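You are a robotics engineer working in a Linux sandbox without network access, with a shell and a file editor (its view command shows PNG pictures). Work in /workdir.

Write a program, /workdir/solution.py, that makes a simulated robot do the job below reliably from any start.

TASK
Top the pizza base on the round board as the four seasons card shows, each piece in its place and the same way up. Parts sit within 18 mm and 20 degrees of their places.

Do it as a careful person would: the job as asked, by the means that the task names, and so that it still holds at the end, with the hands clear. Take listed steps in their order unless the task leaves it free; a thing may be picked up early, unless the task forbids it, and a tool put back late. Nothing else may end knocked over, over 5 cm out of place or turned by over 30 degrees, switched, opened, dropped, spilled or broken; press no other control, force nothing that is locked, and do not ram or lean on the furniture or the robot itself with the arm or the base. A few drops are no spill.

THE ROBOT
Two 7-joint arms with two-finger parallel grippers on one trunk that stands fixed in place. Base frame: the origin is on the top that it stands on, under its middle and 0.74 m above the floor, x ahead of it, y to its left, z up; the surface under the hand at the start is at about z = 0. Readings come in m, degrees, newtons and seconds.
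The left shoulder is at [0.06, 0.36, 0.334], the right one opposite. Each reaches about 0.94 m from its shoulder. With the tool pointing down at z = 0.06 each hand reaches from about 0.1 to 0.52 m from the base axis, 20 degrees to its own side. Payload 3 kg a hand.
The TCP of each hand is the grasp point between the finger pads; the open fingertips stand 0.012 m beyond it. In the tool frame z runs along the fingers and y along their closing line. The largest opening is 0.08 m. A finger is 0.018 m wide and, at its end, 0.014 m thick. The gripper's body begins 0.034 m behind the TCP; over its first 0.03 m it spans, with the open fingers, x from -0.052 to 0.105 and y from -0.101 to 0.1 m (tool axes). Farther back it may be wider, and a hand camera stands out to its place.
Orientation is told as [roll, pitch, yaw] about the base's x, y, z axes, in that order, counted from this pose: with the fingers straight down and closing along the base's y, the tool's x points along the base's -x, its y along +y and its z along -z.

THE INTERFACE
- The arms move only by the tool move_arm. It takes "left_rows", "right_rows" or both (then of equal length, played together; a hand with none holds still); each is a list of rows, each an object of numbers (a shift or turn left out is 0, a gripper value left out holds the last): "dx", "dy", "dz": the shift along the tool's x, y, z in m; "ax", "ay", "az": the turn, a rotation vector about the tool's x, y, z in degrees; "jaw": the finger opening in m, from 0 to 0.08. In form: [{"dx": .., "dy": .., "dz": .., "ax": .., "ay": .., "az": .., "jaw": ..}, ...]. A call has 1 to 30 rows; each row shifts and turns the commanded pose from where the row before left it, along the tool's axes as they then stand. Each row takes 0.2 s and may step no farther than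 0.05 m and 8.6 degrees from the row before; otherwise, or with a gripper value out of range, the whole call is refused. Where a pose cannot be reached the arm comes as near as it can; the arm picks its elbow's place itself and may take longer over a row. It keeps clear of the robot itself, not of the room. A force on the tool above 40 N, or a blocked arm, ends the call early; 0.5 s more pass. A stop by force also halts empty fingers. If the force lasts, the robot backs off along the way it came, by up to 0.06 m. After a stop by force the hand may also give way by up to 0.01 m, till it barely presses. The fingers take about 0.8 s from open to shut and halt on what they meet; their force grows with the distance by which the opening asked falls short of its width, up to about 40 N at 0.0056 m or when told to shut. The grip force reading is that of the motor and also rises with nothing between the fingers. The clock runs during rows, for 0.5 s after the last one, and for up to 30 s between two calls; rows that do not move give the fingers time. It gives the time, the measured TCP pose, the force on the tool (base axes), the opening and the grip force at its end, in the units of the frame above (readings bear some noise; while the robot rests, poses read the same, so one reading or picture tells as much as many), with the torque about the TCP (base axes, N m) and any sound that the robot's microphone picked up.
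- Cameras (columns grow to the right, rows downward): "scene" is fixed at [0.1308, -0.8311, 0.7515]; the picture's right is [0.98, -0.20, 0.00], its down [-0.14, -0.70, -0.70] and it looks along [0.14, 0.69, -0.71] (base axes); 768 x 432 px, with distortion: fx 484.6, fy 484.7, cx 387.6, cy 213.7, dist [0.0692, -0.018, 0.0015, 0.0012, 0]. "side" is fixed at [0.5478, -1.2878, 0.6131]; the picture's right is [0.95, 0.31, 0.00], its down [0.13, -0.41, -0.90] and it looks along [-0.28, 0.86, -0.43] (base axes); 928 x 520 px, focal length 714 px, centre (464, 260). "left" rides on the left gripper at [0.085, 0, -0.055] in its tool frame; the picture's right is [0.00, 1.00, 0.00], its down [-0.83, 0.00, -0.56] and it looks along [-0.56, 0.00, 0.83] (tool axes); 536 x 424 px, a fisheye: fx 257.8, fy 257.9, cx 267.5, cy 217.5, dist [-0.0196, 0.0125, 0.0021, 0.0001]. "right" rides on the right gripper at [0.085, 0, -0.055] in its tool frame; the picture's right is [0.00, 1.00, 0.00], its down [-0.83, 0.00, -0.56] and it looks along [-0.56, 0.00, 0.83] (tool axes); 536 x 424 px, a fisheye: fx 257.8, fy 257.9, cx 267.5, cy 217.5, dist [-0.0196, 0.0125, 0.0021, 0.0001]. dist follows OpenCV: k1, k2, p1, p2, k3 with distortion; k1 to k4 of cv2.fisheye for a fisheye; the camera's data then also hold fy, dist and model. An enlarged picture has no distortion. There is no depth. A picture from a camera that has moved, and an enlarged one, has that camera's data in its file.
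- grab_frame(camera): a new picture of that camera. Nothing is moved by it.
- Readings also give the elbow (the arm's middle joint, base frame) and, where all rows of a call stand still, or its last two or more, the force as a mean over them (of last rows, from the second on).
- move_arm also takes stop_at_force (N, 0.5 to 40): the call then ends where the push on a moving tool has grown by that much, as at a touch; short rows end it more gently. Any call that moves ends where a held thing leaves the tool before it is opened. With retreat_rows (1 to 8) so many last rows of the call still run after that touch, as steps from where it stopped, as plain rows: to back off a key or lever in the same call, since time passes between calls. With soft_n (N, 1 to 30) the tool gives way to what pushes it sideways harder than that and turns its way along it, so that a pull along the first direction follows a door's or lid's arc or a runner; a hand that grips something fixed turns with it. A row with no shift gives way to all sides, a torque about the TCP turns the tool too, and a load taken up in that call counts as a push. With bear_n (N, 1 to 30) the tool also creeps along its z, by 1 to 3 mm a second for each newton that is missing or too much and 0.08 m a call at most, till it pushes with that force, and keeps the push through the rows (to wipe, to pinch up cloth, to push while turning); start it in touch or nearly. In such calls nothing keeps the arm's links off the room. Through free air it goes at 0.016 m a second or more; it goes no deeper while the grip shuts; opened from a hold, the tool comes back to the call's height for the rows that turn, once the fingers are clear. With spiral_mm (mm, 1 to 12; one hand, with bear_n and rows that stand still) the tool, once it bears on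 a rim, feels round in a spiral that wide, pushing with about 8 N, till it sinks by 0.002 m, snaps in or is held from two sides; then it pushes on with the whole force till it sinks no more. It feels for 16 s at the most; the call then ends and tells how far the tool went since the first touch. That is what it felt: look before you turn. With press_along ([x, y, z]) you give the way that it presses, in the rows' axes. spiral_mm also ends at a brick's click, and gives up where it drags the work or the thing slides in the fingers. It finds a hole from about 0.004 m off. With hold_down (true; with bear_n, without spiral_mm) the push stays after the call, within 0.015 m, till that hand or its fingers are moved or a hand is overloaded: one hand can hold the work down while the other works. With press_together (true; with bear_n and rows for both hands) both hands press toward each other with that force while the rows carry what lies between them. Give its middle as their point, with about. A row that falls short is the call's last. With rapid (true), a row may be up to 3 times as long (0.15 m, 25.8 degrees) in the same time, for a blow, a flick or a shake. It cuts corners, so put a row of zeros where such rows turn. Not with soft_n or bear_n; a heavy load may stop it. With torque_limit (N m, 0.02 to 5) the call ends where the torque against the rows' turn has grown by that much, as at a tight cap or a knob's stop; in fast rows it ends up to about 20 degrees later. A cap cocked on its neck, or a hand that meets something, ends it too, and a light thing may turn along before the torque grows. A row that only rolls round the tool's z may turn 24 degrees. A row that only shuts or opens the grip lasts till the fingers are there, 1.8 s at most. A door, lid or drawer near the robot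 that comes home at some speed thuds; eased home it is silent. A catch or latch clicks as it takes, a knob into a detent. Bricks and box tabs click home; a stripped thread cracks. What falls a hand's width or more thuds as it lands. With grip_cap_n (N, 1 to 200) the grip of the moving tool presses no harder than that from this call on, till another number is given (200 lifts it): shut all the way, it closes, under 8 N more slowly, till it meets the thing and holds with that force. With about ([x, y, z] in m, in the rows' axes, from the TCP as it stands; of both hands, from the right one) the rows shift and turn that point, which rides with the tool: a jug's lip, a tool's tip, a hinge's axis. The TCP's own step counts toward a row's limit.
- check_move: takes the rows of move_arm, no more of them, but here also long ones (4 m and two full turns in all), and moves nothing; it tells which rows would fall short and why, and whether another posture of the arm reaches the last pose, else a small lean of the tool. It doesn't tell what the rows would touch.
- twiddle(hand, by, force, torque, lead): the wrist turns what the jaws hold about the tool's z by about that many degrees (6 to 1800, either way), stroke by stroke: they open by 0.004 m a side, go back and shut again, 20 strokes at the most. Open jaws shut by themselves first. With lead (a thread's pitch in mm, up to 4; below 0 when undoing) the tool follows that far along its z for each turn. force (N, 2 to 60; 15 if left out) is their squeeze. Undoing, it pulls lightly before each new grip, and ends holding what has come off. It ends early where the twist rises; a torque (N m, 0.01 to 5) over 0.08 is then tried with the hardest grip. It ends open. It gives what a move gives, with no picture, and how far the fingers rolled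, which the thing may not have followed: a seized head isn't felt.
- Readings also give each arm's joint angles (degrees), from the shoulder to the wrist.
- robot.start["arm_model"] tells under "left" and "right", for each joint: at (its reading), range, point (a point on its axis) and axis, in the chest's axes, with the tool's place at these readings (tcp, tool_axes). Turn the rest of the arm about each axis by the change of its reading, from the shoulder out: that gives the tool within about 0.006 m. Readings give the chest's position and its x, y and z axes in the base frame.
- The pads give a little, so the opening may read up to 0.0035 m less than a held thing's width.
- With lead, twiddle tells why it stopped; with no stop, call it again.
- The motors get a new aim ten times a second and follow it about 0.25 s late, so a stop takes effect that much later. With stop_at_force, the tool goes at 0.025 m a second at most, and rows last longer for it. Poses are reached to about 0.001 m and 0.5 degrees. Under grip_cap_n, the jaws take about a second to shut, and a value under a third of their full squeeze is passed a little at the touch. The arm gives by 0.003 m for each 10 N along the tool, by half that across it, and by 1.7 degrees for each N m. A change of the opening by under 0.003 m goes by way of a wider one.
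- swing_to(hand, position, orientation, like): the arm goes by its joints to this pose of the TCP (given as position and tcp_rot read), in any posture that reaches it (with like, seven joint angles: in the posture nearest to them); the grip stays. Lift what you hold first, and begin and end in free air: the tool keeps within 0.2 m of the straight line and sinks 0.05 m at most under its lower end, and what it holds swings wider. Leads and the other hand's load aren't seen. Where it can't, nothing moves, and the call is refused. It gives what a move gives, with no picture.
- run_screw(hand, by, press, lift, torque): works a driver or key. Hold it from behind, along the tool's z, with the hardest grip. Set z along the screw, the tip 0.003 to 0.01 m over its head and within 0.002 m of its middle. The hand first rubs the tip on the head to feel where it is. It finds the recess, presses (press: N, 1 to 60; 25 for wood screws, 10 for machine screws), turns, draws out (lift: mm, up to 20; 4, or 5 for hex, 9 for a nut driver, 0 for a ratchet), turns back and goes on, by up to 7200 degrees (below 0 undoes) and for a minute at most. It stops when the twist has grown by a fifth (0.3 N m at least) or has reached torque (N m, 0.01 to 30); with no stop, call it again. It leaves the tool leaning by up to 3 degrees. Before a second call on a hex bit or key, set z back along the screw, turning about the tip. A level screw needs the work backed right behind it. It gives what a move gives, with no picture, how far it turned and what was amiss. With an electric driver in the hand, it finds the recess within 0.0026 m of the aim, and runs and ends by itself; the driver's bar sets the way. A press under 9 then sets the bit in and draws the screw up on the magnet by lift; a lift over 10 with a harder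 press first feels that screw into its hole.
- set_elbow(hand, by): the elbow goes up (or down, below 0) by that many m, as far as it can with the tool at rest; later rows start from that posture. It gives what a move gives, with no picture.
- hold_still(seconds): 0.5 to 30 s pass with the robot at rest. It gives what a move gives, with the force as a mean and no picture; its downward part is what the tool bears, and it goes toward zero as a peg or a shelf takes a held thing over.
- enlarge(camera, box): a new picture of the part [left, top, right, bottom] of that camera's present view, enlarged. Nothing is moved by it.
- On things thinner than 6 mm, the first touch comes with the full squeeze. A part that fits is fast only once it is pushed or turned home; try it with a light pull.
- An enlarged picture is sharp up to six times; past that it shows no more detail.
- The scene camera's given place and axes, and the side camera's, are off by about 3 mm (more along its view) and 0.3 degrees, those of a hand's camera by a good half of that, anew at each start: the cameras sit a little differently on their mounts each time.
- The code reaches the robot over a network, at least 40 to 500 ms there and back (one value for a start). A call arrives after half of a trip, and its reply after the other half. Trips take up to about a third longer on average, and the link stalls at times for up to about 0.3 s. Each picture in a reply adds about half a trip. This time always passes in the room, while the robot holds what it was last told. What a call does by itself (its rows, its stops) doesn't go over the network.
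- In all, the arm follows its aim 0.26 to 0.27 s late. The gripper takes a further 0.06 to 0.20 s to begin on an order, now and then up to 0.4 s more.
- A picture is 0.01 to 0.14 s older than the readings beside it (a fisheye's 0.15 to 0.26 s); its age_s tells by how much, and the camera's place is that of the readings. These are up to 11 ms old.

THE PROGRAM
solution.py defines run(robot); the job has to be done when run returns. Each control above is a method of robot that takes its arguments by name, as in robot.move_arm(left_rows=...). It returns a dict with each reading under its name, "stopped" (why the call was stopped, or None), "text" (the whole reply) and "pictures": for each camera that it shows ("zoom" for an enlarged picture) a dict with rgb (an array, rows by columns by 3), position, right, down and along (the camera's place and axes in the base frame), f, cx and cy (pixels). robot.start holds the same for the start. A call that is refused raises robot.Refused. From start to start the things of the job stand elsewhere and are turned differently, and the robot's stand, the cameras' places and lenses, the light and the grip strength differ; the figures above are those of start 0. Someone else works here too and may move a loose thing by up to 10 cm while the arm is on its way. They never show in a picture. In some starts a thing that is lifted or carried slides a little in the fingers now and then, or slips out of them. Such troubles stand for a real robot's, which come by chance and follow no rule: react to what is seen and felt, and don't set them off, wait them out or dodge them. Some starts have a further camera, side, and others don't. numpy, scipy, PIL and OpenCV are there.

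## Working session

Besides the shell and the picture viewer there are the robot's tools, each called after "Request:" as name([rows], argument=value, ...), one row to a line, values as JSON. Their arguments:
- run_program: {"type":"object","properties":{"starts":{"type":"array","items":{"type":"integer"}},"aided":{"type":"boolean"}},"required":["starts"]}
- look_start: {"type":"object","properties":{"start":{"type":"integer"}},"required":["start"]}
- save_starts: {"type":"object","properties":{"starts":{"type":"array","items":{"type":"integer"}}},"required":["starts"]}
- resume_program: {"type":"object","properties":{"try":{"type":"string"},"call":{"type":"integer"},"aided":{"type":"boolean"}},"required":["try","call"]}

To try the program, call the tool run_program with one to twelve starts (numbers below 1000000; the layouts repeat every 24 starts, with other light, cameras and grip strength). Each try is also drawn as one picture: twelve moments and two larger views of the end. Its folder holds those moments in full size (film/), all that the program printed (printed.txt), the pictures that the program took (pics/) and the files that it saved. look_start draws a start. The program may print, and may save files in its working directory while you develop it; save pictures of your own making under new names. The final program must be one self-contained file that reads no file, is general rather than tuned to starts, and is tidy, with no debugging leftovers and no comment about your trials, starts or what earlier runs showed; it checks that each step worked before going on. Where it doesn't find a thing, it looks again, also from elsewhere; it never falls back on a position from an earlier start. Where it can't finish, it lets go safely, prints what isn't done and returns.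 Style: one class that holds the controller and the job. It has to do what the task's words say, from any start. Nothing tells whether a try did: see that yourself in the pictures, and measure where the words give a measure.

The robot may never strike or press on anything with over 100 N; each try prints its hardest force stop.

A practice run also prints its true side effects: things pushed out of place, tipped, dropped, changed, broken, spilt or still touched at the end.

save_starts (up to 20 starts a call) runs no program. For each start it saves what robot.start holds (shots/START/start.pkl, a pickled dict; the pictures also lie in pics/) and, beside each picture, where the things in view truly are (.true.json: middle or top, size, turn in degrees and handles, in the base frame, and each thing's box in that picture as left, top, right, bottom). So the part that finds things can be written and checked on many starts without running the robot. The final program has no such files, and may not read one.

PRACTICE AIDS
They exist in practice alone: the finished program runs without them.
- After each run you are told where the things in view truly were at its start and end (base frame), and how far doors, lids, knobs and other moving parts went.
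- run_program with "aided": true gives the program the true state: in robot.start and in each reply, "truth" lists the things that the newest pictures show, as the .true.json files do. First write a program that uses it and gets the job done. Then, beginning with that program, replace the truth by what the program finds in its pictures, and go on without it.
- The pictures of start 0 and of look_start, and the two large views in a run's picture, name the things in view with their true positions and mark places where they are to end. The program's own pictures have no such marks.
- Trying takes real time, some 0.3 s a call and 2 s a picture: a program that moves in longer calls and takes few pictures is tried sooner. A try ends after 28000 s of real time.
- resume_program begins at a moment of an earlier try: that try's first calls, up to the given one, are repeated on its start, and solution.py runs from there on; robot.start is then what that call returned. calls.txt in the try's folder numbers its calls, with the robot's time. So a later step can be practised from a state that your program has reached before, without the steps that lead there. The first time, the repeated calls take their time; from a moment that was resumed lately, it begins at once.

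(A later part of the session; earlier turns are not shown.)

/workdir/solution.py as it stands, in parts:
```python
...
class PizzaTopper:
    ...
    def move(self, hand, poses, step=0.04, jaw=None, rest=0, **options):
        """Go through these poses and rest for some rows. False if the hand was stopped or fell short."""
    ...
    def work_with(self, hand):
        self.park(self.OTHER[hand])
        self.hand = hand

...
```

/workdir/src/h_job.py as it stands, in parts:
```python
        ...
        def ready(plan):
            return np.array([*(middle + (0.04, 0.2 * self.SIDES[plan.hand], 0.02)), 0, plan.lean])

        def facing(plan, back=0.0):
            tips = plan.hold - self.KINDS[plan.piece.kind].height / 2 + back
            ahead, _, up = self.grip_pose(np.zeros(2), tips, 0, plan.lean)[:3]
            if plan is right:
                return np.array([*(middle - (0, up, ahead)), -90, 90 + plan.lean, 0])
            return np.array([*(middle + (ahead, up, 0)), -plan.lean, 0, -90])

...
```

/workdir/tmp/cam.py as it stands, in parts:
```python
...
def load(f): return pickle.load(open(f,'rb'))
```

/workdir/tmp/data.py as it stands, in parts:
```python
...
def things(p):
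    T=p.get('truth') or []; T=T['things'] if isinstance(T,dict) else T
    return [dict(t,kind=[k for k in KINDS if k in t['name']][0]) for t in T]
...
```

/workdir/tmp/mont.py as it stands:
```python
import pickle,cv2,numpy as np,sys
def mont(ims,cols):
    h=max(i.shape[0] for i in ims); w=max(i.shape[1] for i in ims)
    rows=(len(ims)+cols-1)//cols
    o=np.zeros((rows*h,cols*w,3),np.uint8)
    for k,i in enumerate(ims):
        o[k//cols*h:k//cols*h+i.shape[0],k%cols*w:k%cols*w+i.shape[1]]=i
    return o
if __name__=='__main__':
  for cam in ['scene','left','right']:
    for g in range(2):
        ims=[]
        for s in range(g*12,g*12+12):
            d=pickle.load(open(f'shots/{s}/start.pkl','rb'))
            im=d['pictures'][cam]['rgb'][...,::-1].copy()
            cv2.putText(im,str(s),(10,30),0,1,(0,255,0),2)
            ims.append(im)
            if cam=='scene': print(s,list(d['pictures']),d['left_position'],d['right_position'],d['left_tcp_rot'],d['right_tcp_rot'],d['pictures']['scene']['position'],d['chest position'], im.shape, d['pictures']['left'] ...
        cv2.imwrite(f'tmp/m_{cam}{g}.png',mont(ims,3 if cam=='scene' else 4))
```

```bash
cd /workdir && cat src/h_job.py; cat tmp/dev_log.py tmp/dev_truth.py tmp/probe_scatter.py
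```

```text
    # ------------------------------------------------------------------ looking

    def snap(self, hand):
        picture = dict(self.robot.grab_frame(camera=hand)["pictures"][hand], hand=hand)
        picture["between_fingers"] = 0.0 if self.carries(hand) else max(self.gap(hand) / 0.22 - 0.02, 0.01)
        return picture

    def view_pose(self, hand, xy, z, yaw, lean=None):
        """A pose from which the hand's camera has this spot in the middle of its clear view."""
        for tilt in range(0, 40, 5) if lean is None else [lean]:
            camera = self.on_hand(np.array([0, 0, z, 0, tilt]), self.CAMERA)
            ahead = camera[0] + (camera[2] - self.SAUCE_Z) * np.tan(np.radians(22 - tilt))
            pose = np.array([*(xy - self.turn(yaw) @ (ahead, 0)), z, yaw, tilt])
            for _ in range(15):
                if self.body_room(pose) < 0.02:
                    pose[0] += 0.01 * np.sign(0.35 - pose[0])
            if self.stretch(hand, pose) > self.FOLDED or abs(yaw - self.bearing(hand, pose)) > 65:
                break
        return pose

    def view(self, xy, z, yaw=0.0):
        """Bring the working hand's camera over a spot and take a picture."""
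        hand = self.hand
        if self.held:
            self.travel(hand, self.view_pose(hand, xy, z, yaw, self.held.lean), rest=2)
        else:
            self.travel(hand, self.view_pose(hand, xy, z, yaw), rest=2, jaw=0.06)
        return self.snap(hand)

    def look(self, xy, z, yaw=0.0):
        """Note where the pieces round a spot are. True if the pizza was seen where it belongs."""
        picture = self.view(xy, z, yaw)
        seen = self.note_pizza(picture, self.fit_cross(picture, self.pizza))
        self.note_pieces(picture)
        return seen

    def look_closely(self, piece, yaw):
        """Look at a piece from close by, from a second side if need be. False if it is not there."""
        spot = 0.6 * piece.xy + 0.4 * self.pizza.xy if self.on_pizza(piece) else piece.xy
        for turn in (0, 40 if yaw < self.bearing(self.hand, spot) else -40):
            piece.missed = max(piece.missed, 0.5)
            self.look(spot, self.CLOSE_LOOK_Z, yaw + turn)
            if not piece.missed:
                return True
        self.forget(piece)
        return False

    def note_pizza(self, picture, pizza):
        """Take over a well-founded pose of the pizza; what lies on it goes along."""
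        if pizza and pizza.support >= 40:
            for piece in filter(self.on_pizza, self.pieces):
                piece.xy = pizza.xy + self.turn(pizza.angle - self.pizza.angle) @ (piece.xy - self.pizza.xy)
            self.pizza = pizza
            self.dough[picture["hand"]] = pizza.dough
        return pizza is not None

    def note_pieces(self, picture):
        """Bring the list of pieces up to date. One that is missing from two pictures is forgotten."""
        known, self.pieces = self.pieces, []
        for found in self.spot_pieces(picture):
            near = [piece for piece in known if np.linalg.norm(piece.xy - found.xy) < 0.014]
            known = [piece for piece in known if not any(piece is other for other in near)]
            piece = next((piece for piece in near if piece.kind == found.kind), found)
            vars(piece).update(vars(found), flipped=(piece.flipped + found.flipped) / 2, tries=piece.tries)
            self.pieces.append(piece)
        for piece in known:
            piece.missed += self.in_plain_view(picture, piece)
        self.pieces += [piece for piece in known if piece.missed < 2]

    def forget(self, piece):
        self.pieces = [other for other in self.pieces if other is not piece]

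    def find_pizza(self):
        """Find the pizza with the left hand's camera, where it is expected or else anywhere."""
        for picture in self.robot.start["pictures"].values():
            self.pizza = self.pizza or self.spot_pizza(picture)
        self.work_with("left")
        spots = [np.array([0.35, y]) for y in (-0.15, 0.0, 0.15)]
        for spot in [self.pizza.xy] * bool(self.pizza) + spots:
            picture = self.view(spot, self.WIDE_LOOK_Z)
            pizza = self.spot_pizza(picture)
            if pizza and np.linalg.norm(pizza.xy - spot) > 0.04:
                picture = self.view(pizza.xy, self.WIDE_LOOK_Z)
                pizza = self.fit_cross(picture, pizza)
            if pizza and pizza.support >= 40:
                self.note_pizza(picture, pizza)
                return
        raise self.Setback("the pizza base was not found")

    def read_card(self):
        """Read the places off the card. Two views must agree; they also tell where the card stands."""
        readings = []
        for ahead, left, z in ((0.08, 0.09, 0.32), (0.08, -0.04, 0.31), (0.05, 0.03, 0.35),
                               (0.03, -0.09, 0.33), (0.03, 0.16, 0.33), (0.0, 0.0, 0.3)):
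            self.travel("left", np.array([*(self.pizza.xy + (ahead, left)), z, 0, -36]), rest=2, jaw=0.08)
            picture = self.snap("left")
            sight = self.spot_drawing(picture)
            if sight is None:
                continue
            marks = self.read_drawing(picture, sight)
            for other, other_sight, other_marks in readings:
                if self.same_reading(marks, other_marks):
                    origins = [picture["position"], other["position"]]
                    right, left, top, bottom = (
                        self.nearest_point(origins, [sight(end), other_sight(end)])
                        for end in np.array([(1, 0), (-1, 0), (0, 1), (0, -1)]))
                    normal = np.cross(right - left, top - bottom)
                    self.card = Record(point=(top + bottom) / 2, normal=normal / np.linalg.norm(normal))
                    self.places = [Record(tries=0, laid=0, **vars(mark)) for mark in marks]
                    return
            readings.append((picture, sight, marks))
        raise self.Setback("the card could not be read")

    def survey(self, hand):
        """Look over the pizza and over the tray on this hand's side."""
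        self.work_with(hand)
        self.look(self.pizza.xy, self.WIDE_LOOK_Z)
        pictures = [self.view(self.pizza.xy + (ahead, 0.26 * self.SIDES[hand]), self.WIDE_LOOK_Z)
                    for ahead in (0.03, -0.07)]
        if trays := [tray for tray in map(self.spot_tray, pictures) if tray]:
            self.trays[hand] = max(trays, key=lambda tray: tray.support)
        for picture in pictures:
            self.note_pieces(picture)

    def search(self, kind):
        """Look everywhere, from above and then from nearer by, till a spare piece of this kind shows."""
        hands = (self.hand, self.OTHER[self.hand])
        for hand in hands:
            self.survey(hand)
            if self.spare_pieces(kind):
                return True
        for hand in hands[::-1]:
            self.work_with(hand)
            for aside in (0.04, 0.18, 0.32):
                for ahead in (-0.12, 0.0, 0.11):
                    with suppress(self.Setback):
                        self.look(self.pizza.xy + (ahead, aside * self.SIDES[hand]), 0.15, -20 * self.SIDES[hand])
                    if self.spare_pieces(kind):
                        return True
        return False

    def inspect(self):
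        """Go over the topped pizza quarter by quarter."""
        self.inspected = True
        self.work_with("left")
        for corner in ((1, 1), (1, -1), (-1, -1), (-1, 1)):
            self.look(self.pizza.xy + 0.04 * np.array(corner), self.CLOSE_LOOK_Z + 0.02)
        for piece in [piece for piece in self.pieces if piece.missed and self.on_pizza(piece)]:
            self.look_closely(piece, -30.0)

    # ------------------------------------------------------------------ handling a piece

    def shut(self, plan):
        self.move(plan.hand, [], jaw=self.KINDS[plan.piece.kind].shut, grip_cap_n=self.SQUEEZE)
        return self.feels_piece(plan.hand)

    def take(self, plan):
        """Pick a piece up, after a last look at it from just above."""
        hand, piece = plan.hand, plan.piece
        top = piece.floor + self.KINDS[piece.kind].height
        stubborn = piece.tries > 3

        def pose(tips_z):
            return self.grip_pose(plan.origin, tips_z, plan.take_yaw, plan.lean)

        self.grips.append(Record(hand=hand, xy=plan.origin, yaw=plan.take_yaw))
        self.travel(hand, pose(top + 0.018), jaw=plan.opening, rest=2)
        piece.missed = 0.5
        self.note_pieces(self.snap(hand))
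        if (piece.missed or np.linalg.norm(piece.xy - plan.origin) > 0.009) and not stubborn:
            raise self.Setback(f"the {piece.kind} is no longer under the hand")
        self.inspected = False
        self.move(hand, [pose(plan.take_z)], step=0.003, stop_at_force=3)
        if self.state[hand + "_position"][2] > pose(plan.take_z + 0.004)[2]:
            raise self.Setback(f"the fingers met something above the {piece.kind}")
        if not self.shut(plan) or (abs(self.gap(hand) - plan.width) > 0.0065 and not stubborn):
            self.move(hand, [], jaw=plan.opening)
            raise self.Setback(f"the fingers did not close well on the {piece.kind}")
        self.held = plan
        self.forget(piece)

    def lower(self, pose):
        """Sink with the held piece to a pose or till it touches; gives how far above the pose that was."""
        hand = self.held.hand
        self.travel(hand, self.lifted(pose, 0.02))
        if not self.move(hand, [pose], step=0.003, stop_at_force=2.5) and "left the tool" in str(self.state["stopped"]):
            self.move(hand, [pose], step=0.003, stop_at_force=2.5)
        return self.state[hand + "_position"][2] - pose[2]

    def let_go(self):
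        """Open just wide enough, so that the neighbours stay put, and rise clear."""
        plan, self.held = self.held, None
        self.move(plan.hand, [], jaw=max(self.gap(plan.hand), plan.width) + 0.004)
        self.move(plan.hand, [self.lifted(self.pose(plan.hand), 0.022)], step=0.008)

    def lay(self, place):
        """Lay the held piece on its place, if that is still there and free, and look at the result."""
        plan = self.held
        spot = 0.4 * self.place_xy(place) + 0.6 * self.pizza.xy
        if not any(self.look(spot, z, plan.lay_yaw) for z in (self.CARRY_Z, self.CLOSE_LOOK_Z + 0.02)):
            self.put_back()
            self.find_pizza()
            return
        goal = self.place_xy(place)
        self.grips.append(Record(hand=plan.hand, xy=goal, yaw=plan.lay_yaw))
        if self.blocked(place) or self.lower(self.grip_pose(goal, plan.lay_z, plan.lay_yaw, plan.lean)) > 0.0095:
            raise self.Setback(f"something is in the way of the {place.kind}")
        self.let_go()
        place.laid += 1
        piece = Record(kind=place.kind, xy=goal, angle=self.place_angle(place), floor=self.SAUCE_Z,
                       flipped=0.0, missed=0, tries=0)
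        self.pieces.append(piece)
        self.look_closely(piece, plan.lay_yaw)

    def put_back(self):
        plan = self.held
        with suppress(self.Setback):
            self.lower(self.grip_pose(plan.origin, plan.take_z + 0.001, plan.take_yaw, plan.lean))
        self.let_go()
        self.look(plan.origin, self.WIDE_LOOK_Z)

    def turn_over(self, taker):
        """Pass the held piece to the other hand, nose to nose, which turns it upside down."""
        giver = self.held
        right = giver if giver.hand == "right" else taker
        middle = np.array([0.34, -0.04, 0.18 + self.WRIST_BACK * np.sin(np.radians(right.lean))])

        def ready(plan):
            return np.array([*(middle + (0.04, 0.2 * self.SIDES[plan.hand], 0.02)), 0, plan.lean])

        def facing(plan, back=0.0):
            tips = plan.hold - self.KINDS[plan.piece.kind].height / 2 + back
            ahead, _, up = self.grip_pose(np.zeros(2), tips, 0, plan.lean)[:3]
            if plan is right:
                return np.array([*(middle - (0, up, ahead)), -90, 90 + plan.lean, 0])
            return np.array([*(middle + (ahead, up, 0)), -plan.lean, 0, -90])

        self.travel(giver.hand, ready(giver))
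        self.travel(taker.hand, ready(taker), jaw=taker.width + 0.022)
        passed = (self.move(giver.hand, [facing(giver)], step=0.025) and self.feels_piece(giver.hand)
                  and self.move(taker.hand, [facing(taker, 0.05)])
                  and self.move(taker.hand, [facing(taker)], step=0.005, stop_at_force=3) and self.shut(taker))
        self.held, empty = (taker, giver) if passed else (giver, taker)
        self.move(empty.hand, [], jaw=empty.width + 0.022)
        self.move(empty.hand, [facing(empty, 0.05)] * (self.pose(empty.hand)[1] * self.SIDES[empty.hand] < 0.02)
                  + [ready(empty)], step=0.02)
        self.work_with(self.held.hand)
        self.go(self.hand, lambda: [ready(self.held)])
        if not passed:
            raise self.Setback(f"the {giver.piece.kind} could not be turned over")

    # ------------------------------------------------------------------ the job

    def place_xy(self, place):
        return self.pizza.xy + self.turn(self.pizza.angle) @ place.spot * self.SAUCE_RADIUS

    def place_angle(self, place):
        return place.angle + self.pizza.angle

    def on_pizza(self, piece):
        return np.linalg.norm(piece.xy - self.pizza.xy) < self.RIM_RADIUS

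    def fills(self, piece, place, share=None):
        """Whether a piece lies in this place. The demand eases a little each time it is laid again."""
        share = share or min(self.GOOD_SHARE + 0.08 * max(place.laid - 1, 0), 0.85)
        shape = self.KINDS[piece.kind]
        turned = abs(self.wrap(piece.angle - self.place_angle(place))) if shape.long > shape.short else 0
        return (piece.kind == place.kind and piece.flipped < 0.4 and turned < share * self.ALLOWED_TURN
                and np.linalg.norm(piece.xy - self.place_xy(place)) < share * self.ALLOWED_SHIFT)

    def open_places(self, share=None):
        return [place for place in self.places if not any(self.fills(piece, place, share) for piece in self.pieces)]

    def spare_pieces(self, kind):
        return [piece for piece in self.pieces
                if piece.kind == kind and not any(self.fills(piece, place) for place in self.places)]

    def blocked(self, place, mover=None):
        return any(self.distance_to(piece, self.place_xy(place)) < self.KINDS[place.kind].short - 0.004
                   for piece in self.pieces if piece is not mover and not piece.missed)

    def next_transfer(self):
        """The piece and the place to do next; the piece is None if there is none to be seen.
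        Kinds go in the card's order. Strays on the pizza come first, and the middle of a row
        before its ends, which leaves the fingers the most room."""
        order = list(self.KINDS)

        def rank(piece, place):
            way = np.linalg.norm(piece.xy - self.place_xy(place)) if piece else 1.0
            return (self.blocked(place, piece), order.index(place.kind), piece is None,
                    piece and (piece.tries // 2, way > 0.025, not self.on_pizza(piece)),
                    round(np.ptp(np.abs(place.spot)), 1) > 0.2, way)

        pairs = [(piece, place) for place in self.open_places() if place.tries < self.TRIES_PER_PLACE
                 for piece in self.spare_pieces(place.kind) or [None]]
        return min(pairs, key=lambda pair: rank(*pair), default=None)

    def best_plan(self, piece, place):
        """How to take a piece: to its place, or only as far as the other hand if it is upside down."""
        aside = piece.xy[1] - self.pizza.xy[1]
        goal = (piece.xy, piece.angle) if piece.flipped >= 0.4 else (self.place_xy(place), self.place_angle(place))
        plans = [self.plan_transfer(hand, piece, *goal) for hand, side in self.SIDES.items() if aside * side > -0.15]
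        plan = min(plans, key=lambda plan: plan.cost + (plan.hand != self.hand))
        if plan.cost == np.inf:
            raise self.Setback(f"the {piece.kind} lies out of reach")
        return plan

    def transfer(self, piece, place):
        piece.tries += 1
        plan = self.best_plan(piece, place)
        self.work_with(plan.hand)
        if not self.look_closely(piece, plan.take_yaw):
            raise self.Setback(f"the {piece.kind} is not where it was seen")
        if self.fills(piece, place):
            return
        flipped = piece.flipped >= 0.4
        plan = self.best_plan(piece, place)
        self.work_with(plan.hand)
        self.take(plan)
        if flipped:
            goal = self.place_xy(place)
            upright = Record(kind=piece.kind, xy=goal, angle=0.0, floor=self.SAUCE_Z)
            taker = self.plan_transfer(self.OTHER[plan.hand], upright, goal, 0.0)
            if taker.cost == np.inf:
                raise self.Setback(f"the other hand cannot lay the {piece.kind}")
            self.turn_over(taker)
        self.lay(place)

    def recover(self):
        """After a setback: put down what is still held, and see where things are now."""
        spot = self.pose(self.hand)[:2]
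        if self.held and self.feels_piece(self.hand):
            self.put_back()
            return
        if self.held:
            spot, self.held = (spot + self.held.origin) / 2, None
        self.move(self.hand, [self.lifted(self.pose(self.hand), 0.025)], step=0.01)
        self.look(spot, self.WIDE_LOOK_Z)

    def top_pizza(self):
        self.find_pizza()
        self.read_card()
        for hand in self.SIDES:
            self.survey(hand)
        while (pair := self.next_transfer()) or not self.inspected:
            try:
                if pair is None:
                    self.inspect()
                    continue
                piece, place = pair
                place.tries += 1
                if piece:
                    self.transfer(piece, place)
                elif not self.search(place.kind):
                    place.tries += self.TRIES_PER_PLACE // 2
            except self.Setback as setback:
                print(f"Setback: {setback}.")
                with suppress(self.Setback):
                    self.recover()

    def run(self):
        try:
            self.top_pizza()
        except (self.Setback, self.robot.Refused) as trouble:
            print(f"Cannot go on: {trouble}.")
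        with suppress(self.Setback, self.robot.Refused):
            if self.held:
                self.put_back()
        for hand in (self.hand, self.OTHER[self.hand]):
            with suppress(self.Setback, self.robot.Refused):
                self.park(hand)
        missing = [place.kind for place in self.open_places(share=1.0)]
        if not self.places:
            print("Not done: no topping was laid.")
        elif missing:
            print(f"Not done: places still lack {', '.join(missing)}.")
        else:
            print(f"All {len(self.places)} pieces lie in their places.")


def run(robot):
    PizzaTopper(robot).run()


import pickle, sys
class Logged:
    """Development only: writes every call to log.txt."""
    def __init__(self, robot):
        self._r = robot; self.start = robot.start; self.Refused = robot.Refused; self.n = 0
        self.f = open('log.txt', 'w')
    def __getattr__(self, name):
        fn = getattr(self._r, name)
        def call(**kw):
            self.n += 1
            fr = sys._getframe(1); chain = []
            while fr and len(chain) < 4:
                chain.append(fr.f_code.co_name); fr = fr.f_back
            try:
                out = fn(**kw)
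            except self._r.Refused as e:
                self.f.write('%d %s REFUSED %s\n' % (self.n, name, e)); self.f.flush(); raise
            self.last = out
            line = '%d %s %s' % (self.n, name, '<'.join(chain))
            hands = [h for h in ('left', 'right') if h + '_rows' in kw or kw.get('hand') == h]
            if 't' in out: line += ' t=%.1f' % out['t']
            for h in hands:
                if h + '_position' in out:
                    line += ' %s rows=%d pos=%s rot=%s F=%s gap=%.4f g=%.1f q=%s' % (h, len(kw.get(h + '_rows', [])), out[h + '_position'], out[h + '_tcp_rot'], out[h + '_contact_force'], out[h + '_finger_gap'], out[h + '_grip_force'], [round(a) for a in out[h + '_joint angles']])
            line += ' ' + str({k: v for k, v in kw.items() if not k.endswith('rows')})
            if out.get('stopped'): line += ' STOP ' + str(out['stopped'])
            if name == 'check_move': line += ' ' + out['text'][:200]
            snd = [l for l in out.get('text', '').split('\n') if 'sound' in l.lower() or 'thud' in l.lower()]
            if snd: line += ' SOUND ' + str(snd)
            self.f.write(line + '\n'); self.f.flush()
            return out
        return call


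class Dev(PizzaTopper):
    """Development only: saves every picture; with truth at hand it can stand in for the detector."""
    n = 0
    USE_TRUTH = False
    def snap(self, hand):
        p = super().snap(hand)
        p['truth'] = self.robot.last.get('truth'); p['gap'] = self.gap(hand)
        p['pizza'] = self.pizza and (self.pizza.xy, self.pizza.angle)
        p['card'] = self.card and (self.card.point, self.card.normal)
        p['trays'] = {h: (t.xy, t.angle) for h, t in self.trays.items()}
        p['dough'] = dict(self.dough); p['by'] = sys._getframe(1).f_code.co_name
        self.n += 1
        pickle.dump(p, open('p%03d.pkl' % self.n, 'wb'))
        self.robot.f.write('   picture %d\n' % self.n)
        return p
    def spot_pieces(self, picture):
        if not self.USE_TRUTH:
            out = super().spot_pieces(picture)
        else:
            T = picture['truth']; T = T['things'] if isinstance(T, dict) else T
            out = []
            for t in T:
                kind = [k for k in self.KINDS if k in t['name']][0]
                xy = np.array(t['centre'][:2])
                if t['foot_top_z'][0] > 0.04: continue
                out.append(Record(kind=kind, xy=xy, floor=self.floor_under(xy), angle=self.wrap(t['yaw']), missed=0, tries=0,
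                                  flipped=float(t['tilt'] > 90 and kind in ('tomato', 'mushroom'))))
        self.robot.f.write('   sees ' + ' '.join('%s%s(%.0f,%.0f%s)' % (p.kind[:4], '!' * (p.flipped > .4), *p.xy * 1000, ',%.0f' % p.angle if p.kind == 'olive' else '') for p in out) + '\n')
        return out
    def take(self, plan):
        self.robot.f.write('   PLAN %s %s %s ' % (plan.piece.kind, plan.hand, plan.origin.round(3)) + ' '.join('%s %.3g' % (k, getattr(plan, k)) for k in ('cost', 'lean', 'hold', 'take_yaw', 'lay_yaw', 'lay_z')) + '\n')
        super().take(plan)
    def recover(self):
        self.robot.f.write('   RECOVER %s\n' % (sys.exc_info()[1],))
        super().recover()

def run(robot):
    Dev(Logged(robot)).run()

class Probe(Dev):
    USE_TRUTH = True
    def run(self):
        self.find_pizza(); self.read_card()
        for hand in self.SIDES: self.survey(hand)
        rng = np.random.default_rng(int(abs(self.robot.start['pictures']['scene']['position'][0]) * 1e6))
        def free_spot(hand):
            s = self.SIDES[hand]
            for _ in range(200):
                zone = rng.integers(4)
                if zone == 0: xy = self.pizza.xy + self.turn(rng.uniform(0, 360)) @ (rng.uniform(0.02, 0.105), 0)
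                elif zone == 1: xy = self.pizza.xy + (rng.uniform(-0.08, 0.1), s * rng.uniform(0.16, 0.21))
                elif zone == 2: xy = self.pizza.xy + (rng.uniform(-0.07, 0.11), s * rng.uniform(0.2, 0.345))
                else: xy = self.pizza.xy + self.turn(rng.uniform(0, 360)) @ (rng.uniform(0.04, 0.095), 0)
                r = np.linalg.norm(xy - self.pizza.xy)
                if not 0.11 < r < 0.168 and min(np.linalg.norm(p.xy - xy) for p in self.pieces) > 0.042: return xy
        jobs = [('tomato', 1), ('mushroom', 1), ('tomato', 1), ('mushroom', 1), ('sausage', 0), ('sausage', 0), ('mozzarella', 0), ('mozzarella', 0), ('olive', 0), ('olive', 0), ('tomato', 0), ('mushroom', 0)]
        for kind, flip in jobs:
            try:
                piece = max((p for p in self.pieces if p.kind == kind and not p.flipped and p.floor == self.TRAY_Z), key=lambda p: p.xy[0] + rng.uniform(0, 0.1))
                hand = 'left' if piece.xy[1] > self.pizza.xy[1] else 'right'
                last = self.OTHER[hand] if flip else hand
                goal = free_spot(last); angle = rng.uniform(-50, 50)
                self.work_with(hand)
                plan = self.plan_transfer(hand, piece, piece.xy if flip else goal, angle)
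                taker = self.plan_transfer(last, Record(kind=kind, xy=goal, angle=0.0, floor=self.floor_under(goal)), goal, 0.0)
                if np.inf in (plan.cost, taker.cost): continue
                self.take(plan)
                if flip: self.turn_over(taker)
                plan = self.held
                self.lower(self.grip_pose(goal, plan.lay_z, plan.lay_yaw, plan.lean)); self.let_go()
                self.look(goal, self.CLOSE_LOOK_Z, plan.lay_yaw)
                self.travel(last, self.grip_pose(goal, self.floor_under(goal) + 0.035, plan.lay_yaw, plan.lean), jaw=plan.opening, rest=2); self.snap(last)
            except self.Setback as e:
                print('Setback', e)
                with suppress(self.Setback): self.recover()
        for hand in self.SIDES:
            self.survey(hand)
            for aside in (0.04, 0.18, 0.32):
                for ahead in (-0.12, 0.0, 0.11):
                    try: self.look(self.pizza.xy + (ahead, aside * self.SIDES[hand]), 0.15, -20 * self.SIDES[hand])
                    except self.Setback as e: print('grid', hand, aside, ahead, e)
        self.park(self.hand)
        print('calls', self.robot.n)

def run(robot):
    Probe(Logged(robot)).run()
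```

```bash
cd /workdir && python3 - <<'E'
s=open('src/h_job.py').read()
old=s[s.index("        self.move(empty.hand, [facing(empty, 0.05)] *"):s.index("        self.work_with(self.held.hand)")]
new="""        if np.linalg.norm(self.aim[empty.hand][0] - middle) < 0.04:
            self.move(empty.hand, [facing(empty, 0.05)], step=0.02)
        self.move(empty.hand, [ready(empty)])
"""
open('src/h_job.py','w').write(s.replace(old,new))
E
cat src/[a-h]_*.py tmp/dev_log.py tmp/dev_truth.py tmp/probe_scatter.py > solution.py && python3 -c "import ast;ast.parse(open('solution.py').read())"; cat tmp/data.py tmp/det0.py tmp/runs.sh tmp/show.py
```

```text
import pickle,glob,sys,cv2,numpy as np,os
sys.path.insert(0,'/workdir/tmp')
from cam import *; from mont import mont
KINDS=['mozzarella','sausage','olive','mushroom','tomato']
def files(pattern='runs/01[3-9]*'):
    return [f for d in sorted(glob.glob('/workdir/'+pattern)) for f in sorted(glob.glob(d+'/p*.pkl'))]
def things(p):
    T=p.get('truth') or []; T=T['things'] if isinstance(T,dict) else T
    return [dict(t,kind=[k for k in KINDS if k in t['name']][0]) for t in T]
def usable(p): return p.get('model')=='fisheye' and p['along'][2]<-0.55 and p['position'][2]<0.3 and p.get('pizza') is not None
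import sys; sys.path.insert(0,'/workdir/tmp')
from data import *
import importlib,time
src=''.join(open('/workdir/src/'+f).read() for f in sorted(os.listdir('/workdir/src')) if f[0] in 'abcdefgh')
ns={}; exec(compile(src,'src','exec'),ns); PT=ns['PizzaTopper']; Record=ns['Record']
def make(p):
    o=PT.__new__(PT); o.pizza=Record(xy=p['pizza'][0],angle=p['pizza'][1]); o.card=p.get('card') and Record(point=p['card'][0],normal=p['card'][1]); o.pieces=[]; o.held=None
    return o
ls -d /workdir/runs/* | tail -$1
import sys,pickle,cv2,numpy as np
sys.path.insert(0,'/workdir/tmp')
from mont import mont
out=sys.argv[1]; cols=int(sys.argv[2]); ims=[]
for f in sys.argv[3:]:
    im=pickle.load(open(f,'rb'))['rgb'][...,::-1].copy() if f.endswith('pkl') else cv2.imread(f)
    cv2.putText(im,'/'.join(f.split('/')[-1:]),(5,15),0,.5,(0,255,0),1); ims.append(im)
cv2.imwrite(out,mont(ims,cols))
```

Request:
run_program(starts=[102,107,112], aided=true)

```text
start 102: the program ran to its end; ended at 492 s after 261 calls; force stops 0; side effects: none; picture: runs/019_start102/film.png
truly, at the start (base frame, m): mozzarella slice middle [0.261, -0.46, 0.015], turned -94.0 degrees; sausage slice middle [0.327, -0.465, 0.014], turned -57.0 degrees; sausage slice middle [0.393, -0.47, 0.014], turned -20.0 degrees; sausage slice middle [0.459, -0.475, 0.014], turned 17.0 degrees; mozzarella slice middle [0.277, 0.107, 0.015], turned -31.0 degrees; black olive middle [0.343, 0.105, 0.017], turned 6.0 degrees; black olive middle [0.409, 0.104, 0.017], turned 43.0 degrees; black olive middle [0.475, 0.102, 0.017], turned 80.0 degrees; mozzarella slice middle [0.272, 0.043, 0.015], turned 29.0 degrees; mushroom cap middle [0.338, 0.042, 0.016], turned 66.0 degrees; mushroom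 cap middle [0.404, 0.04, 0.016], turned 103.0 degrees; mushroom cap middle [0.47, 0.038, 0.016], turned 140.0 degrees; mozzarella slice middle [0.269, -0.396, 0.015], turned 86.0 degrees; tomato half middle [0.335, -0.401, 0.016], turned 123.0 degrees; tomato half middle [0.401, -0.406, 0.016], turned 160.0 degrees; tomato half middle [0.466, -0.411, 0.016], turned -163.0 degrees
truly, at the end (base frame, m): mozzarella slice middle [0.261, -0.46, 0.015], turned -94.0 degrees; sausage slice middle [0.327, -0.465, 0.014], turned -57.0 degrees; sausage slice middle [0.355, -0.27, 0.031], turned 43.0 degrees; sausage slice middle [0.369, -0.096, 0.029], turned 77.0 degrees; mozzarella slice middle [0.327, -0.194, 0.03], turned -32.0 degrees; black olive middle [0.343, 0.106, 0.017], turned 6.0 degrees; black olive middle [0.296, -0.023, 0.009], turned 48.0 degrees; black olive middle [0.366, 0.008, 0.017], turned 12.0 degrees; mozzarella slice middle [0.273, 0.043, 0.015], turned 29.0 degrees; mushroom cap middle [0.272, -0.194, 0.031], turned 66.0 degrees; mushroom cap middle [0.302, -0.136, 0.028], turned -13.0 degrees; mushroom cap middle [0.446, -0.396, 0.016], turned -50.0 degrees; mozzarella slice middle [0.269, -0.396, 0.015], turned 86.0 degrees; tomato half middle [0.344, -0.135, 0.032], turned 122.0 degrees; tomato half middle [0.399, -0.147, 0.028], turned -71.0 degrees; tomato half middle [0.392, -0.223, 0.028], turned -155.0 degrees
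calls 261

start 107: the program ran to its end; ended at 443 s after 261 calls; force stops 0; side effects: none; picture: runs/019_start107/film.png
truly, at the start (base frame, m): mozzarella slice middle [0.257, -0.49, 0.015], turned -87.0 degrees; sausage slice middle [0.323, -0.487, 0.014], turned -50.0 degrees; sausage slice middle [0.389, -0.484, 0.014], turned -13.0 degrees; sausage slice middle [0.455, -0.481, 0.014], turned 24.0 degrees; mozzarella slice middle [0.232, 0.116, 0.015], turned -35.0 degrees; black olive middle [0.297, 0.11, 0.017], turned 2.0 degrees; black olive middle [0.363, 0.103, 0.017], turned 39.0 degrees; black olive middle [0.429, 0.097, 0.017], turned 76.0 degrees; mozzarella slice middle [0.223, 0.052, 0.015], turned 25.0 degrees; mushroom cap middle [0.288, 0.046, 0.016], turned 62.0 degrees; mushroom cap middle [0.354, 0.04, 0.016], turned 99.0 degrees; mushroom cap middle [0.42, 0.034, 0.016], turned 136.0 degrees; mozzarella slice middle [0.257, -0.426, 0.015], turned 93.0 degrees; tomato half middle [0.323, -0.423, 0.016], turned 130.0 degrees; tomato half middle [0.389, -0.42, 0.016], turned 167.0 degrees; tomato half middle [0.455, -0.417, 0.016], turned -156.0 degrees
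truly, at the end (base frame, m): mozzarella slice middle [0.257, -0.49, 0.015], turned -87.0 degrees; sausage slice middle [0.323, -0.487, 0.014], turned -50.0 degrees; sausage slice middle [0.42, -0.209, 0.026], turned 59.0 degrees; sausage slice middle [0.306, -0.361, 0.006], turned 80.0 degrees; mozzarella slice middle [0.232, 0.115, 0.015], turned -36.0 degrees; black olive middle [0.298, 0.109, 0.017], turned 1.0 degrees; black olive middle [0.371, -0.129, 0.03], turned 0.0 degrees; black olive middle [0.317, -0.12, 0.029], turned 131.0 degrees; mozzarella slice middle [0.223, 0.052, 0.015], turned 24.0 degrees; mushroom cap middle [0.438, 0.011, 0.016], turned 62.0 degrees; mushroom cap middle [0.411, -0.109, 0.028], turned 43.0 degrees; mushroom cap middle [0.413, -0.373, 0.013], turned -140.0 degrees; mozzarella slice middle [0.333, -0.182, 0.032], turned 73.0 degrees; tomato half middle [0.368, -0.389, 0.016], turned 131.0 degrees; tomato half middle [0.439, 0.15, 0.008], turned 163.0 degrees; tomato half middle [0.344, -0.229, 0.03], turned 176.0 degrees
calls 261

start 112: the program ran to its end; ended at 471 s after 258 calls; force stops 0; side effects: seasons mozzarella1 broken; picture: runs/019_start112/film.png
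truly, at the start (base frame, m): mozzarella slice middle [0.24, -0.456, 0.015], turned -96.0 degrees; sausage slice middle [0.306, -0.463, 0.014], turned -59.0 degrees; sausage slice middle [0.372, -0.47, 0.014], turned -22.0 degrees; sausage slice middle [0.437, -0.477, 0.014], turned 15.0 degrees; mozzarella slice middle [0.254, 0.114, 0.015], turned -34.0 degrees; black olive middle [0.32, 0.11, 0.017], turned 3.0 degrees; black olive middle [0.386, 0.106, 0.017], turned 40.0 degrees; black olive middle [0.452, 0.102, 0.017], turned 77.0 degrees; mozzarella slice middle [0.247, 0.05, 0.015], turned 26.0 degrees; mushroom cap middle [0.313, 0.046, 0.016], turned 63.0 degrees; mushroom cap middle [0.379, 0.042, 0.016], turned 100.0 degrees; mushroom cap middle [0.445, 0.038, 0.016], turned 137.0 degrees; mozzarella slice middle [0.25, -0.393, 0.015], turned 84.0 degrees; tomato half middle [0.316, -0.4, 0.016], turned 121.0 degrees; tomato half middle [0.381, -0.406, 0.016], turned 158.0 degrees; tomato half middle [0.447, -0.413, 0.016], turned -165.0 degrees
truly, at the end (base frame, m): mozzarella slice middle [0.24, -0.456, 0.015], turned -96.0 degrees; sausage slice middle [0.306, -0.463, 0.014], turned -59.0 degrees; sausage slice middle [0.265, -0.198, 0.029], turned -21.0 degrees; sausage slice middle [0.419, -0.265, 0.026], turned -33.0 degrees; mozzarella slice middle [0.254, 0.112, 0.015], turned -33.0 degrees; black olive middle [0.32, 0.108, 0.017], turned 4.0 degrees; black olive middle [0.311, -0.27, 0.029], turned -47.0 degrees; black olive middle [0.408, -0.008, 0.009], turned -3.0 degrees; mozzarella slice middle [0.38, 0.151, 0.012], turned -62.0 degrees; mushroom cap middle [0.346, -0.243, 0.03], turned -17.0 degrees; mushroom cap middle [0.377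, -0.347, 0.008], turned 81.0 degrees; mushroom cap middle [0.388, -0.153, 0.028], turned -8.0 degrees; mozzarella slice middle [0.25, -0.393, 0.015], turned 84.0 degrees; tomato half middle [0.349, -0.496, 0.016], turned 165.0 degrees; tomato half middle [0.301, -0.166, 0.028], turned -157.0 degrees; tomato half middle [0.36, -0.009, 0.009], turned 161.0 degrees
Setback the fingers did not close well on the mozzarella
calls 258
```

```bash
cd /workdir && grep -n -A14 "PLAN mozz" runs/019_start112/log.txt | cut -c1-260 | sed 's/q=\[[^]]*\]//'; for s in 102 107; do grep -A8 "PLAN mozz" runs/019_start$s/log.txt | grep -E "shut|PLAN" | cut -c1-260| sed 's/q=\[[^]]*\]//'; done
```

```text
189:   PLAN mozzarella left [0.247 0.05 ] cost 3.53 lean 12 hold 0.0015 take_yaw 0 lay_yaw -92 lay_z 0.002
190-138 move_arm move<go<travel<take t=281.8 left rows=12 pos=[0.245, 0.0503, 0.0526] rot=[0.2, 12.0, 0.0] F=[0.2, 0.0, 0.0] gap=0.0523 g=0.0  {}
191-139 grab_frame snap<snap<take<take {'camera': 'left'}
192-   picture 28
193-   sees mozz(240,-456) saus(306,-463) saus(265,-198) saus(419,-265) mozz(254,114) oliv(320,110,3) oliv(386,106,40) oliv(452,102,77) mozz(247,50) mush(313,46) mush!(377,-347) mush!(388,-153) mozz(250,-393) toma(316,-400) toma!(301,-166) toma!(360,-7)
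194-140 move_arm move<take<take<run t=285.4 left rows=10 pos=[0.2449, 0.0507, 0.0234] rot=[0.2, 12.2, 0.0] F=[0.5, -0.8, 0.0] gap=0.0551 g=0.1  {'stop_at_force': 3}
195-141 move_arm move<shut<take<take t=287.3 left rows=1 pos=[0.2449, 0.0507, 0.0236] rot=[0.3, 12.2, 0.0] F=[0.7, 0.7, 0.1] gap=0.0338 g=3.1  {'grip_cap_n': 7}
196-142 move_arm move<go<travel<lower t=288.3 left rows=16 pos=[0.2447, 0.051, 0.0293] rot=[0.2, 12.2, 0.0] F=[0.7, 0.8, -0.2] gap=0.0325 g=3.0  {} STOP stopped in row 2 (left hand): the held thing left the tool; the commanded po
197-143 move_arm move<go<travel<lower t=292.2 left rows=16 pos=[0.3808, 0.1523, 0.0356] rot=[0.1, 12.1, -91.8] F=[-0.1, 0.1, 0.8] gap=0.0325 g=2.8  {}
198-144 move_arm move<lower<run<run t=294.1 left rows=7 pos=[0.3797, 0.1516, 0.0238] rot=[0.1, 12.0, -91.8] F=[-0.6, 0.1, 0.2] gap=0.0321 g=3.1  {'stop_at_force': 2.5} STOP stopped in row 6 (left hand): the force on the tool ch
199-145 move_arm move<let_go<run<run t=295.2 left rows=1 pos=[0.3797, 0.1516, 0.0238] rot=[0.1, 12.0, -91.8] F=[-0.6, -0.1, -0.1] gap=0.0412 g=0.1  {}
200-146 move_arm move<let_go<run<run t=296.5 left rows=3 pos=[0.3791, 0.1508, 0.0452] rot=[0.1, 12.0, -91.8] F=[0.5, 0.1, -0.3] gap=0.0412 g=0.0  {}
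201-147 move_arm move<go<travel<view t=298.2 left rows=5 pos=[0.3772, 0.1235, 0.1101] rot=[-0.2, 0.3, -92.0] F=[0.5, -0.2, 1.1] gap=0.0605 g=0.1  {}
202-148 grab_frame snap<snap<view<look {'camera': 'left'}
203-   picture 29
--
208:   PLAN mozzarella left [0.254 0.114] cost 0.31 lean 0 hold 0.0015 take_yaw 0 lay_yaw -28 lay_z 0.01
209-151 move_arm move<go<travel<take t=304.5 left rows=16 pos=[0.2525, 0.1144, 0.0502] rot=[-0.1, 0.1, -0.2] F=[0.2, -0.5, -0.1] gap=0.0504 g=0.1  {}
210-152 grab_frame snap<snap<take<take {'camera': 'left'}
211-   picture 31
212-   sees mozz(240,-456) saus(306,-463) saus(265,-198) saus(419,-265) mozz(254,114) oliv(320,110,3) oliv(386,106,40) oliv(452,102,77) mozz(380,151) mush(313,46) mush!(377,-347) mush!(388,-153) mozz(250,-393) toma(316,-400) toma!(301,-166) toma!(360,-7)
213-153 move_arm move<take<take<run t=307.5 left rows=10 pos=[0.254, 0.1147, 0.0214] rot=[-0.1, 0.1, -0.2] F=[0.6, 0.0, -0.4] gap=0.0504 g=0.0  {'stop_at_force': 3}
214-154 move_arm move<shut<take<take t=310.2 left rows=1 pos=[0.2542, 0.1147, 0.0214] rot=[-0.1, 0.1, -0.2] F=[-0.2, 0.0, 0.4] gap=0.0318 g=0.0  {'grip_cap_n': 7} STOP stopped in row 1 (left hand): the held thing left the tool; 
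215-155 move_arm move<take<take<run t=311.4 left rows=1 pos=[0.2541, 0.1148, 0.0214] rot=[-0.1, 0.1, -0.2] F=[0.1, -0.5, -0.3] gap=0.0505 g=0.0  {}
216-   RECOVER the fingers did not close well on the mozzarella
217-156 move_arm move<recover<recover<run t=312.6 left rows=3 pos=[0.2538, 0.1155, 0.047] rot=[-0.1, 0.1, -0.2] F=[0.1, 0.2, -0.5] gap=0.0505 g=0.0  {}
218-157 move_arm move<go<travel<view t=314.8 left rows=7 pos=[0.2441, 0.1142, 0.1994] rot=[-0.1, 0.1, -0.2] F=[-0.1, -0.7, 0.9] gap=0.0598 g=0.0  {}
219-158 grab_frame snap<snap<view<look {'camera': 'left'}
220-   picture 32
221-   sees mozz(240,-456) saus(306,-463) saus(265,-198) saus(419,-265) mozz(254,115) oliv(320,110,3) oliv(386,106,40) oliv(452,102,77) mozz(380,151) mush(313,46) mush!(377,-347) mush!(388,-153) mozz(250,-393) toma(316,-400) toma!(301,-166) toma!(360,-7)
222-   PLAN olive left [0.452 0.102] cost 6.49 lean 24 hold 0.0031 take_yaw -13 lay_yaw -99.8 lay_z 0.00484
   PLAN mozzarella left [0.277 0.107] cost 0 lean 0 hold 0.0015 take_yaw 0 lay_yaw 0 lay_z 0.01
141 move_arm move<shut<take<take t=296.1 left rows=1 pos=[0.2762, 0.1073, 0.0204] rot=[-0.1, 0.1, 0.2] F=[0.6, -0.5, -0.7] gap=0.0334 g=4.0  {'grip_cap_n': 7}
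   PLAN mozzarella left [0.391 0.012] cost 0 lean 0 hold 0.0015 take_yaw 0 lay_yaw 0 lay_z 0.022
153 move_arm move<shut<take<take t=316.3 left rows=1 pos=[0.3911, 0.0114, 0.0211] rot=[-0.3, 0.0, -0.3] F=[-0.3, 0.1, -0.5] gap=0.0331 g=6.3  {'grip_cap_n': 7}
   PLAN mozzarella right [ 0.257 -0.426] cost 2.74 lean 30 hold 0.0015 take_yaw 0 lay_yaw 36 lay_z 0.01
140 move_arm move<shut<take<take t=269.8 right rows=1 pos=[0.2592, -0.4259, 0.0244] rot=[0.2, 30.2, 0.0] F=[0.9, -0.3, -0.1] gap=0.0322 g=4.2  {'grip_cap_n': 7}
   PLAN mozzarella right [ 0.399 -0.422] cost 1.61 lean 6 hold 0.0015 take_yaw 36 lay_yaw -20 lay_z 0.022
152 move_arm move<shut<take<take t=288.9 right rows=1 pos=[0.3996, -0.4227, 0.0234] rot=[0.1, 6.0, 36.1] F=[0.2, -0.8, 0.9] gap=0.0322 g=3.7  {'grip_cap_n': 7} STOP stopped in row 1 (right hand): the held thing left the tool; t
```

```bash
cd /workdir && python3 - <<'E'
import sys; sys.path.insert(0,'tmp')
from data import *
for n in (31,32):
    p=pickle.load(open('runs/019_start112/p%03d.pkl'%n,'rb'))
    for t in things(p):
        if t['kind']=='mozzarella': print(n,{k:v for k,v in t.items() if k not in('box',)})
E
grep -E "^(141|142|154) " runs/019_start112/log.txt | sed 's/q=\[[^]]*\]//'; ls runs/019_start112 | grep -v pkl; sed -n 150,158p runs/019_start112/calls.txt | cut -c1-200; python3 tmp/show.py tmp/a.png 2 runs/019_start112/p031.pkl runs/019_start112/p032.pkl
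grep -h -B3 -A1 "shut<take" runs/01[3-7]*/log.txt | head -0; grep -h -A7 "PLAN mozz" runs/01[3-8]*/log.txt | grep -E "grip_cap" | sed 's/q=\[[^]]*\]//; s/pos=.*gap/gap/' | cut -c1-200 | head -70
```

```text
31 {'name': 'mozzarella slice', 'centre': [0.24, -0.456, 0.015], 'size': [0.038, 0.036, 0.013], 'yaw': -96.0, 'tilt': 0, 'foot_top_z': [0.008, 0.021], 'kind': 'mozzarella'}
31 {'name': 'mozzarella slice', 'centre': [0.254, 0.114, 0.015], 'size': [0.038, 0.036, 0.013], 'yaw': -34.0, 'tilt': 0, 'foot_top_z': [0.008, 0.021], 'kind': 'mozzarella'}
31 {'name': 'mozzarella slice', 'centre': [0.38, 0.151, 0.012], 'size': [0.038, 0.036, 0.013], 'yaw': -62.0, 'tilt': 22, 'foot_top_z': [-0.003, 0.028], 'kind': 'mozzarella'}
31 {'name': 'mozzarella slice', 'centre': [0.25, -0.393, 0.015], 'size': [0.038, 0.036, 0.013], 'yaw': 84.0, 'tilt': 0, 'foot_top_z': [0.008, 0.021], 'kind': 'mozzarella'}
32 {'name': 'mozzarella slice', 'centre': [0.24, -0.456, 0.015], 'size': [0.038, 0.036, 0.013], 'yaw': -96.0, 'tilt': 0, 'foot_top_z': [0.008, 0.021], 'kind': 'mozzarella'}
32 {'name': 'mozzarella slice', 'centre': [0.254, 0.115, 0.015], 'size': [0.038, 0.036, 0.013], 'yaw': -33.0, 'tilt': 0, 'foot_top_z': [0.008, 0.021], 'kind': 'mozzarella'}
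32 {'name': 'mozzarella slice', 'centre': [0.38, 0.151, 0.012], 'size': [0.038, 0.036, 0.013], 'yaw': -62.0, 'tilt': 22, 'foot_top_z': [-0.003, 0.028], 'kind': 'mozzarella'}
32 {'name': 'mozzarella slice', 'centre': [0.25, -0.393, 0.015], 'size': [0.038, 0.036, 0.013], 'yaw': 84.0, 'tilt': 0, 'foot_top_z': [0.008, 0.021], 'kind': 'mozzarella'}
141 move_arm move<shut<take<take t=287.3 left rows=1 pos=[0.2449, 0.0507, 0.0236] rot=[0.3, 12.2, 0.0] F=[0.7, 0.7, 0.1] gap=0.0338 g=3.1  {'grip_cap_n': 7}
142 move_arm move<go<travel<lower t=288.3 left rows=16 pos=[0.2447, 0.051, 0.0293] rot=[0.2, 12.2, 0.0] F=[0.7, 0.8, -0.2] gap=0.0325 g=3.0  {} STOP stopped in row 2 (left hand): the held thing left the tool; the commanded pose is now the measured one
154 move_arm move<shut<take<take t=310.2 left rows=1 pos=[0.2542, 0.1147, 0.0214] rot=[-0.1, 0.1, -0.2] F=[-0.2, 0.0, 0.4] gap=0.0318 g=0.0  {'grip_cap_n': 7} STOP stopped in row 1 (left hand): the held thing left the tool; the commanded pose is now the measured one
calls.txt
film
film.png
log.txt
pics
printed.txt
solution.py
150 300.4 s grab_frame
151 304.5 s move_arm
152 304.7 s grab_frame
153 307.5 s move_arm
154 310.2 s move_arm
155 311.4 s move_arm
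156 312.6 s move_arm
157 314.8 s move_arm
158 314.9 s grab_frame
```

View /workdir/tmp/a.png

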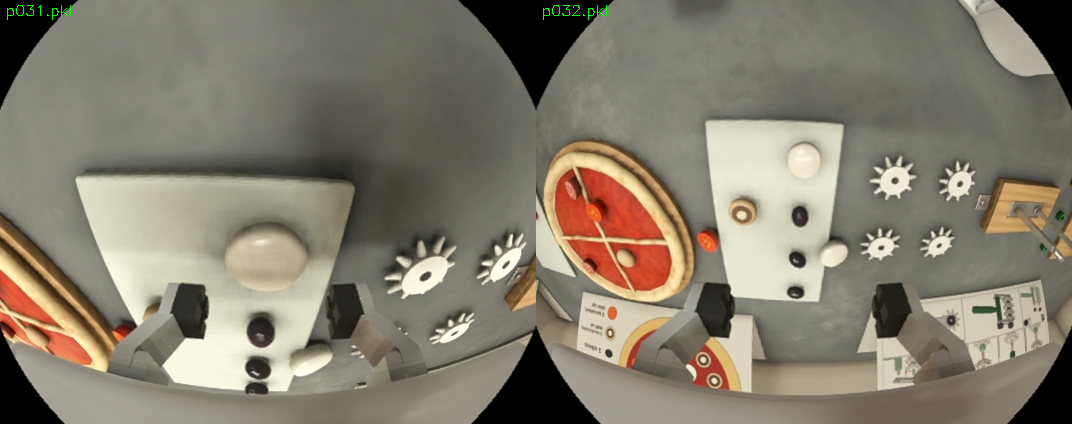

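```bash
cd /workdir && for d in runs/01[0-9]_*; do [ -f $d/log.txt ] && grep -E "grip_cap" $d/log.txt | sed 's/q=\[[^]]*\]//; s/pos=.*gap/gap/' | awk -v d=$d '{for(i=1;i<=NF;i++) if($i ~ /^gap=/){split($i,a,"="); if(a[2]>0.0285 && a[2]<0.04) print d, $0}}' ; done | cut -c1-170 | sed 's/move_arm //; s/runs\///' | grep -v "gap=0.029[0-9]\|gap=0.028" | awk '{print $1,$2,$5,$7,$8,$9,$10,$11,$12}' | head -80
```

```text
015_start28 19 right gap=0.0339 g=6.2 {'grip_cap_n': 4}  
015_start28 36 left gap=0.0327 g=3.1 {'grip_cap_n': 4}  
015_start28 52 left gap=0.0337 g=6.9 {'grip_cap_n': 4}  
015_start28 69 right gap=0.0332 g=6.1 {'grip_cap_n': 4}  
015_start28 182 left gap=0.0301 g=6.8 {'grip_cap_n': 8}  
015_start41 19 right gap=0.0336 g=6.6 {'grip_cap_n': 4}  
015_start41 52 left gap=0.0324 g=6.3 {'grip_cap_n': 4}  
015_start41 69 right gap=0.0327 g=2.3 {'grip_cap_n': 4}  
015_start41 182 left gap=0.0304 g=6.4 {'grip_cap_n': 8}  
015_start41 198 left gap=0.0305 g=6.7 {'grip_cap_n': 8}  
015_start41 214 left gap=0.0306 g=5.4 {'grip_cap_n': 8}  
016_start0 41 left gap=0.0304 g=5.9 {'grip_cap_n': 8}  
016_start0 50 right gap=0.0309 g=8.2 {'grip_cap_n': 8}  
016_start0 91 left gap=0.0329 g=2.1 {'grip_cap_n': 8}  
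017_start1 17 left gap=0.0335 g=5.2 {'grip_cap_n': 8}  
017_start1 27 right gap=0.0348 g=4.1 {'grip_cap_n': 8}  
017_start1 99 left gap=0.0304 g=6.3 {'grip_cap_n': 8}  
017_start1 109 right gap=0.0318 g=6.1 {'grip_cap_n': 8}  
017_start1 131 left gap=0.0335 g=4.5 {'grip_cap_n': 8}  
017_start1 147 right gap=0.0343 g=7.0 {'grip_cap_n': 8}  
017_start1 176 left gap=0.0304 g=11.5 {'grip_cap_n': 14}  
018_start107 33 left gap=0.0306 g=6.3 {'grip_cap_n': 7}  
018_start107 39 right gap=0.0309 g=7.2 {'grip_cap_n': 7}  
019_start102 47 left gap=0.0308 g=5.8 {'grip_cap_n': 7}  
019_start102 53 right gap=0.0313 g=6.0 {'grip_cap_n': 7}  
019_start102 93 left gap=0.0306 g=6.3 {'grip_cap_n': 7}  
019_start102 99 right gap=0.0313 g=6.1 {'grip_cap_n': 7}  
019_start102 141 left gap=0.0334 g=4.0 {'grip_cap_n': 7}  
019_start102 153 left gap=0.0331 g=6.3 {'grip_cap_n': 7}  
019_start102 203 left gap=0.0303 g=5.5 {'grip_cap_n': 7}  
019_start107 47 left gap=0.0306 g=7.1 {'grip_cap_n': 7}  
019_start107 53 right gap=0.0310 g=7.7 {'grip_cap_n': 7}  
019_start107 93 left gap=0.0308 g=6.8 {'grip_cap_n': 7}  
019_start107 99 right gap=0.0306 g=7.0 {'grip_cap_n': 7}  
019_start107 140 right gap=0.0322 g=4.2 {'grip_cap_n': 7}  
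019_start107 152 right gap=0.0322 g=3.7 {'grip_cap_n': 7} STOP stopped
019_start107 203 left gap=0.0311 g=4.1 {'grip_cap_n': 7}  
019_start112 47 left gap=0.0301 g=8.1 {'grip_cap_n': 7}  
019_start112 53 right gap=0.0315 g=5.2 {'grip_cap_n': 7}  
019_start112 93 left gap=0.0309 g=8.2 {'grip_cap_n': 7}  
019_start112 99 right gap=0.0301 g=8.3 {'grip_cap_n': 7}  
019_start112 141 left gap=0.0338 g=3.1 {'grip_cap_n': 7}  
019_start112 154 left gap=0.0318 g=0.0 {'grip_cap_n': 7} STOP stopped
019_start112 200 left gap=0.0309 g=5.4 {'grip_cap_n': 7}  
```

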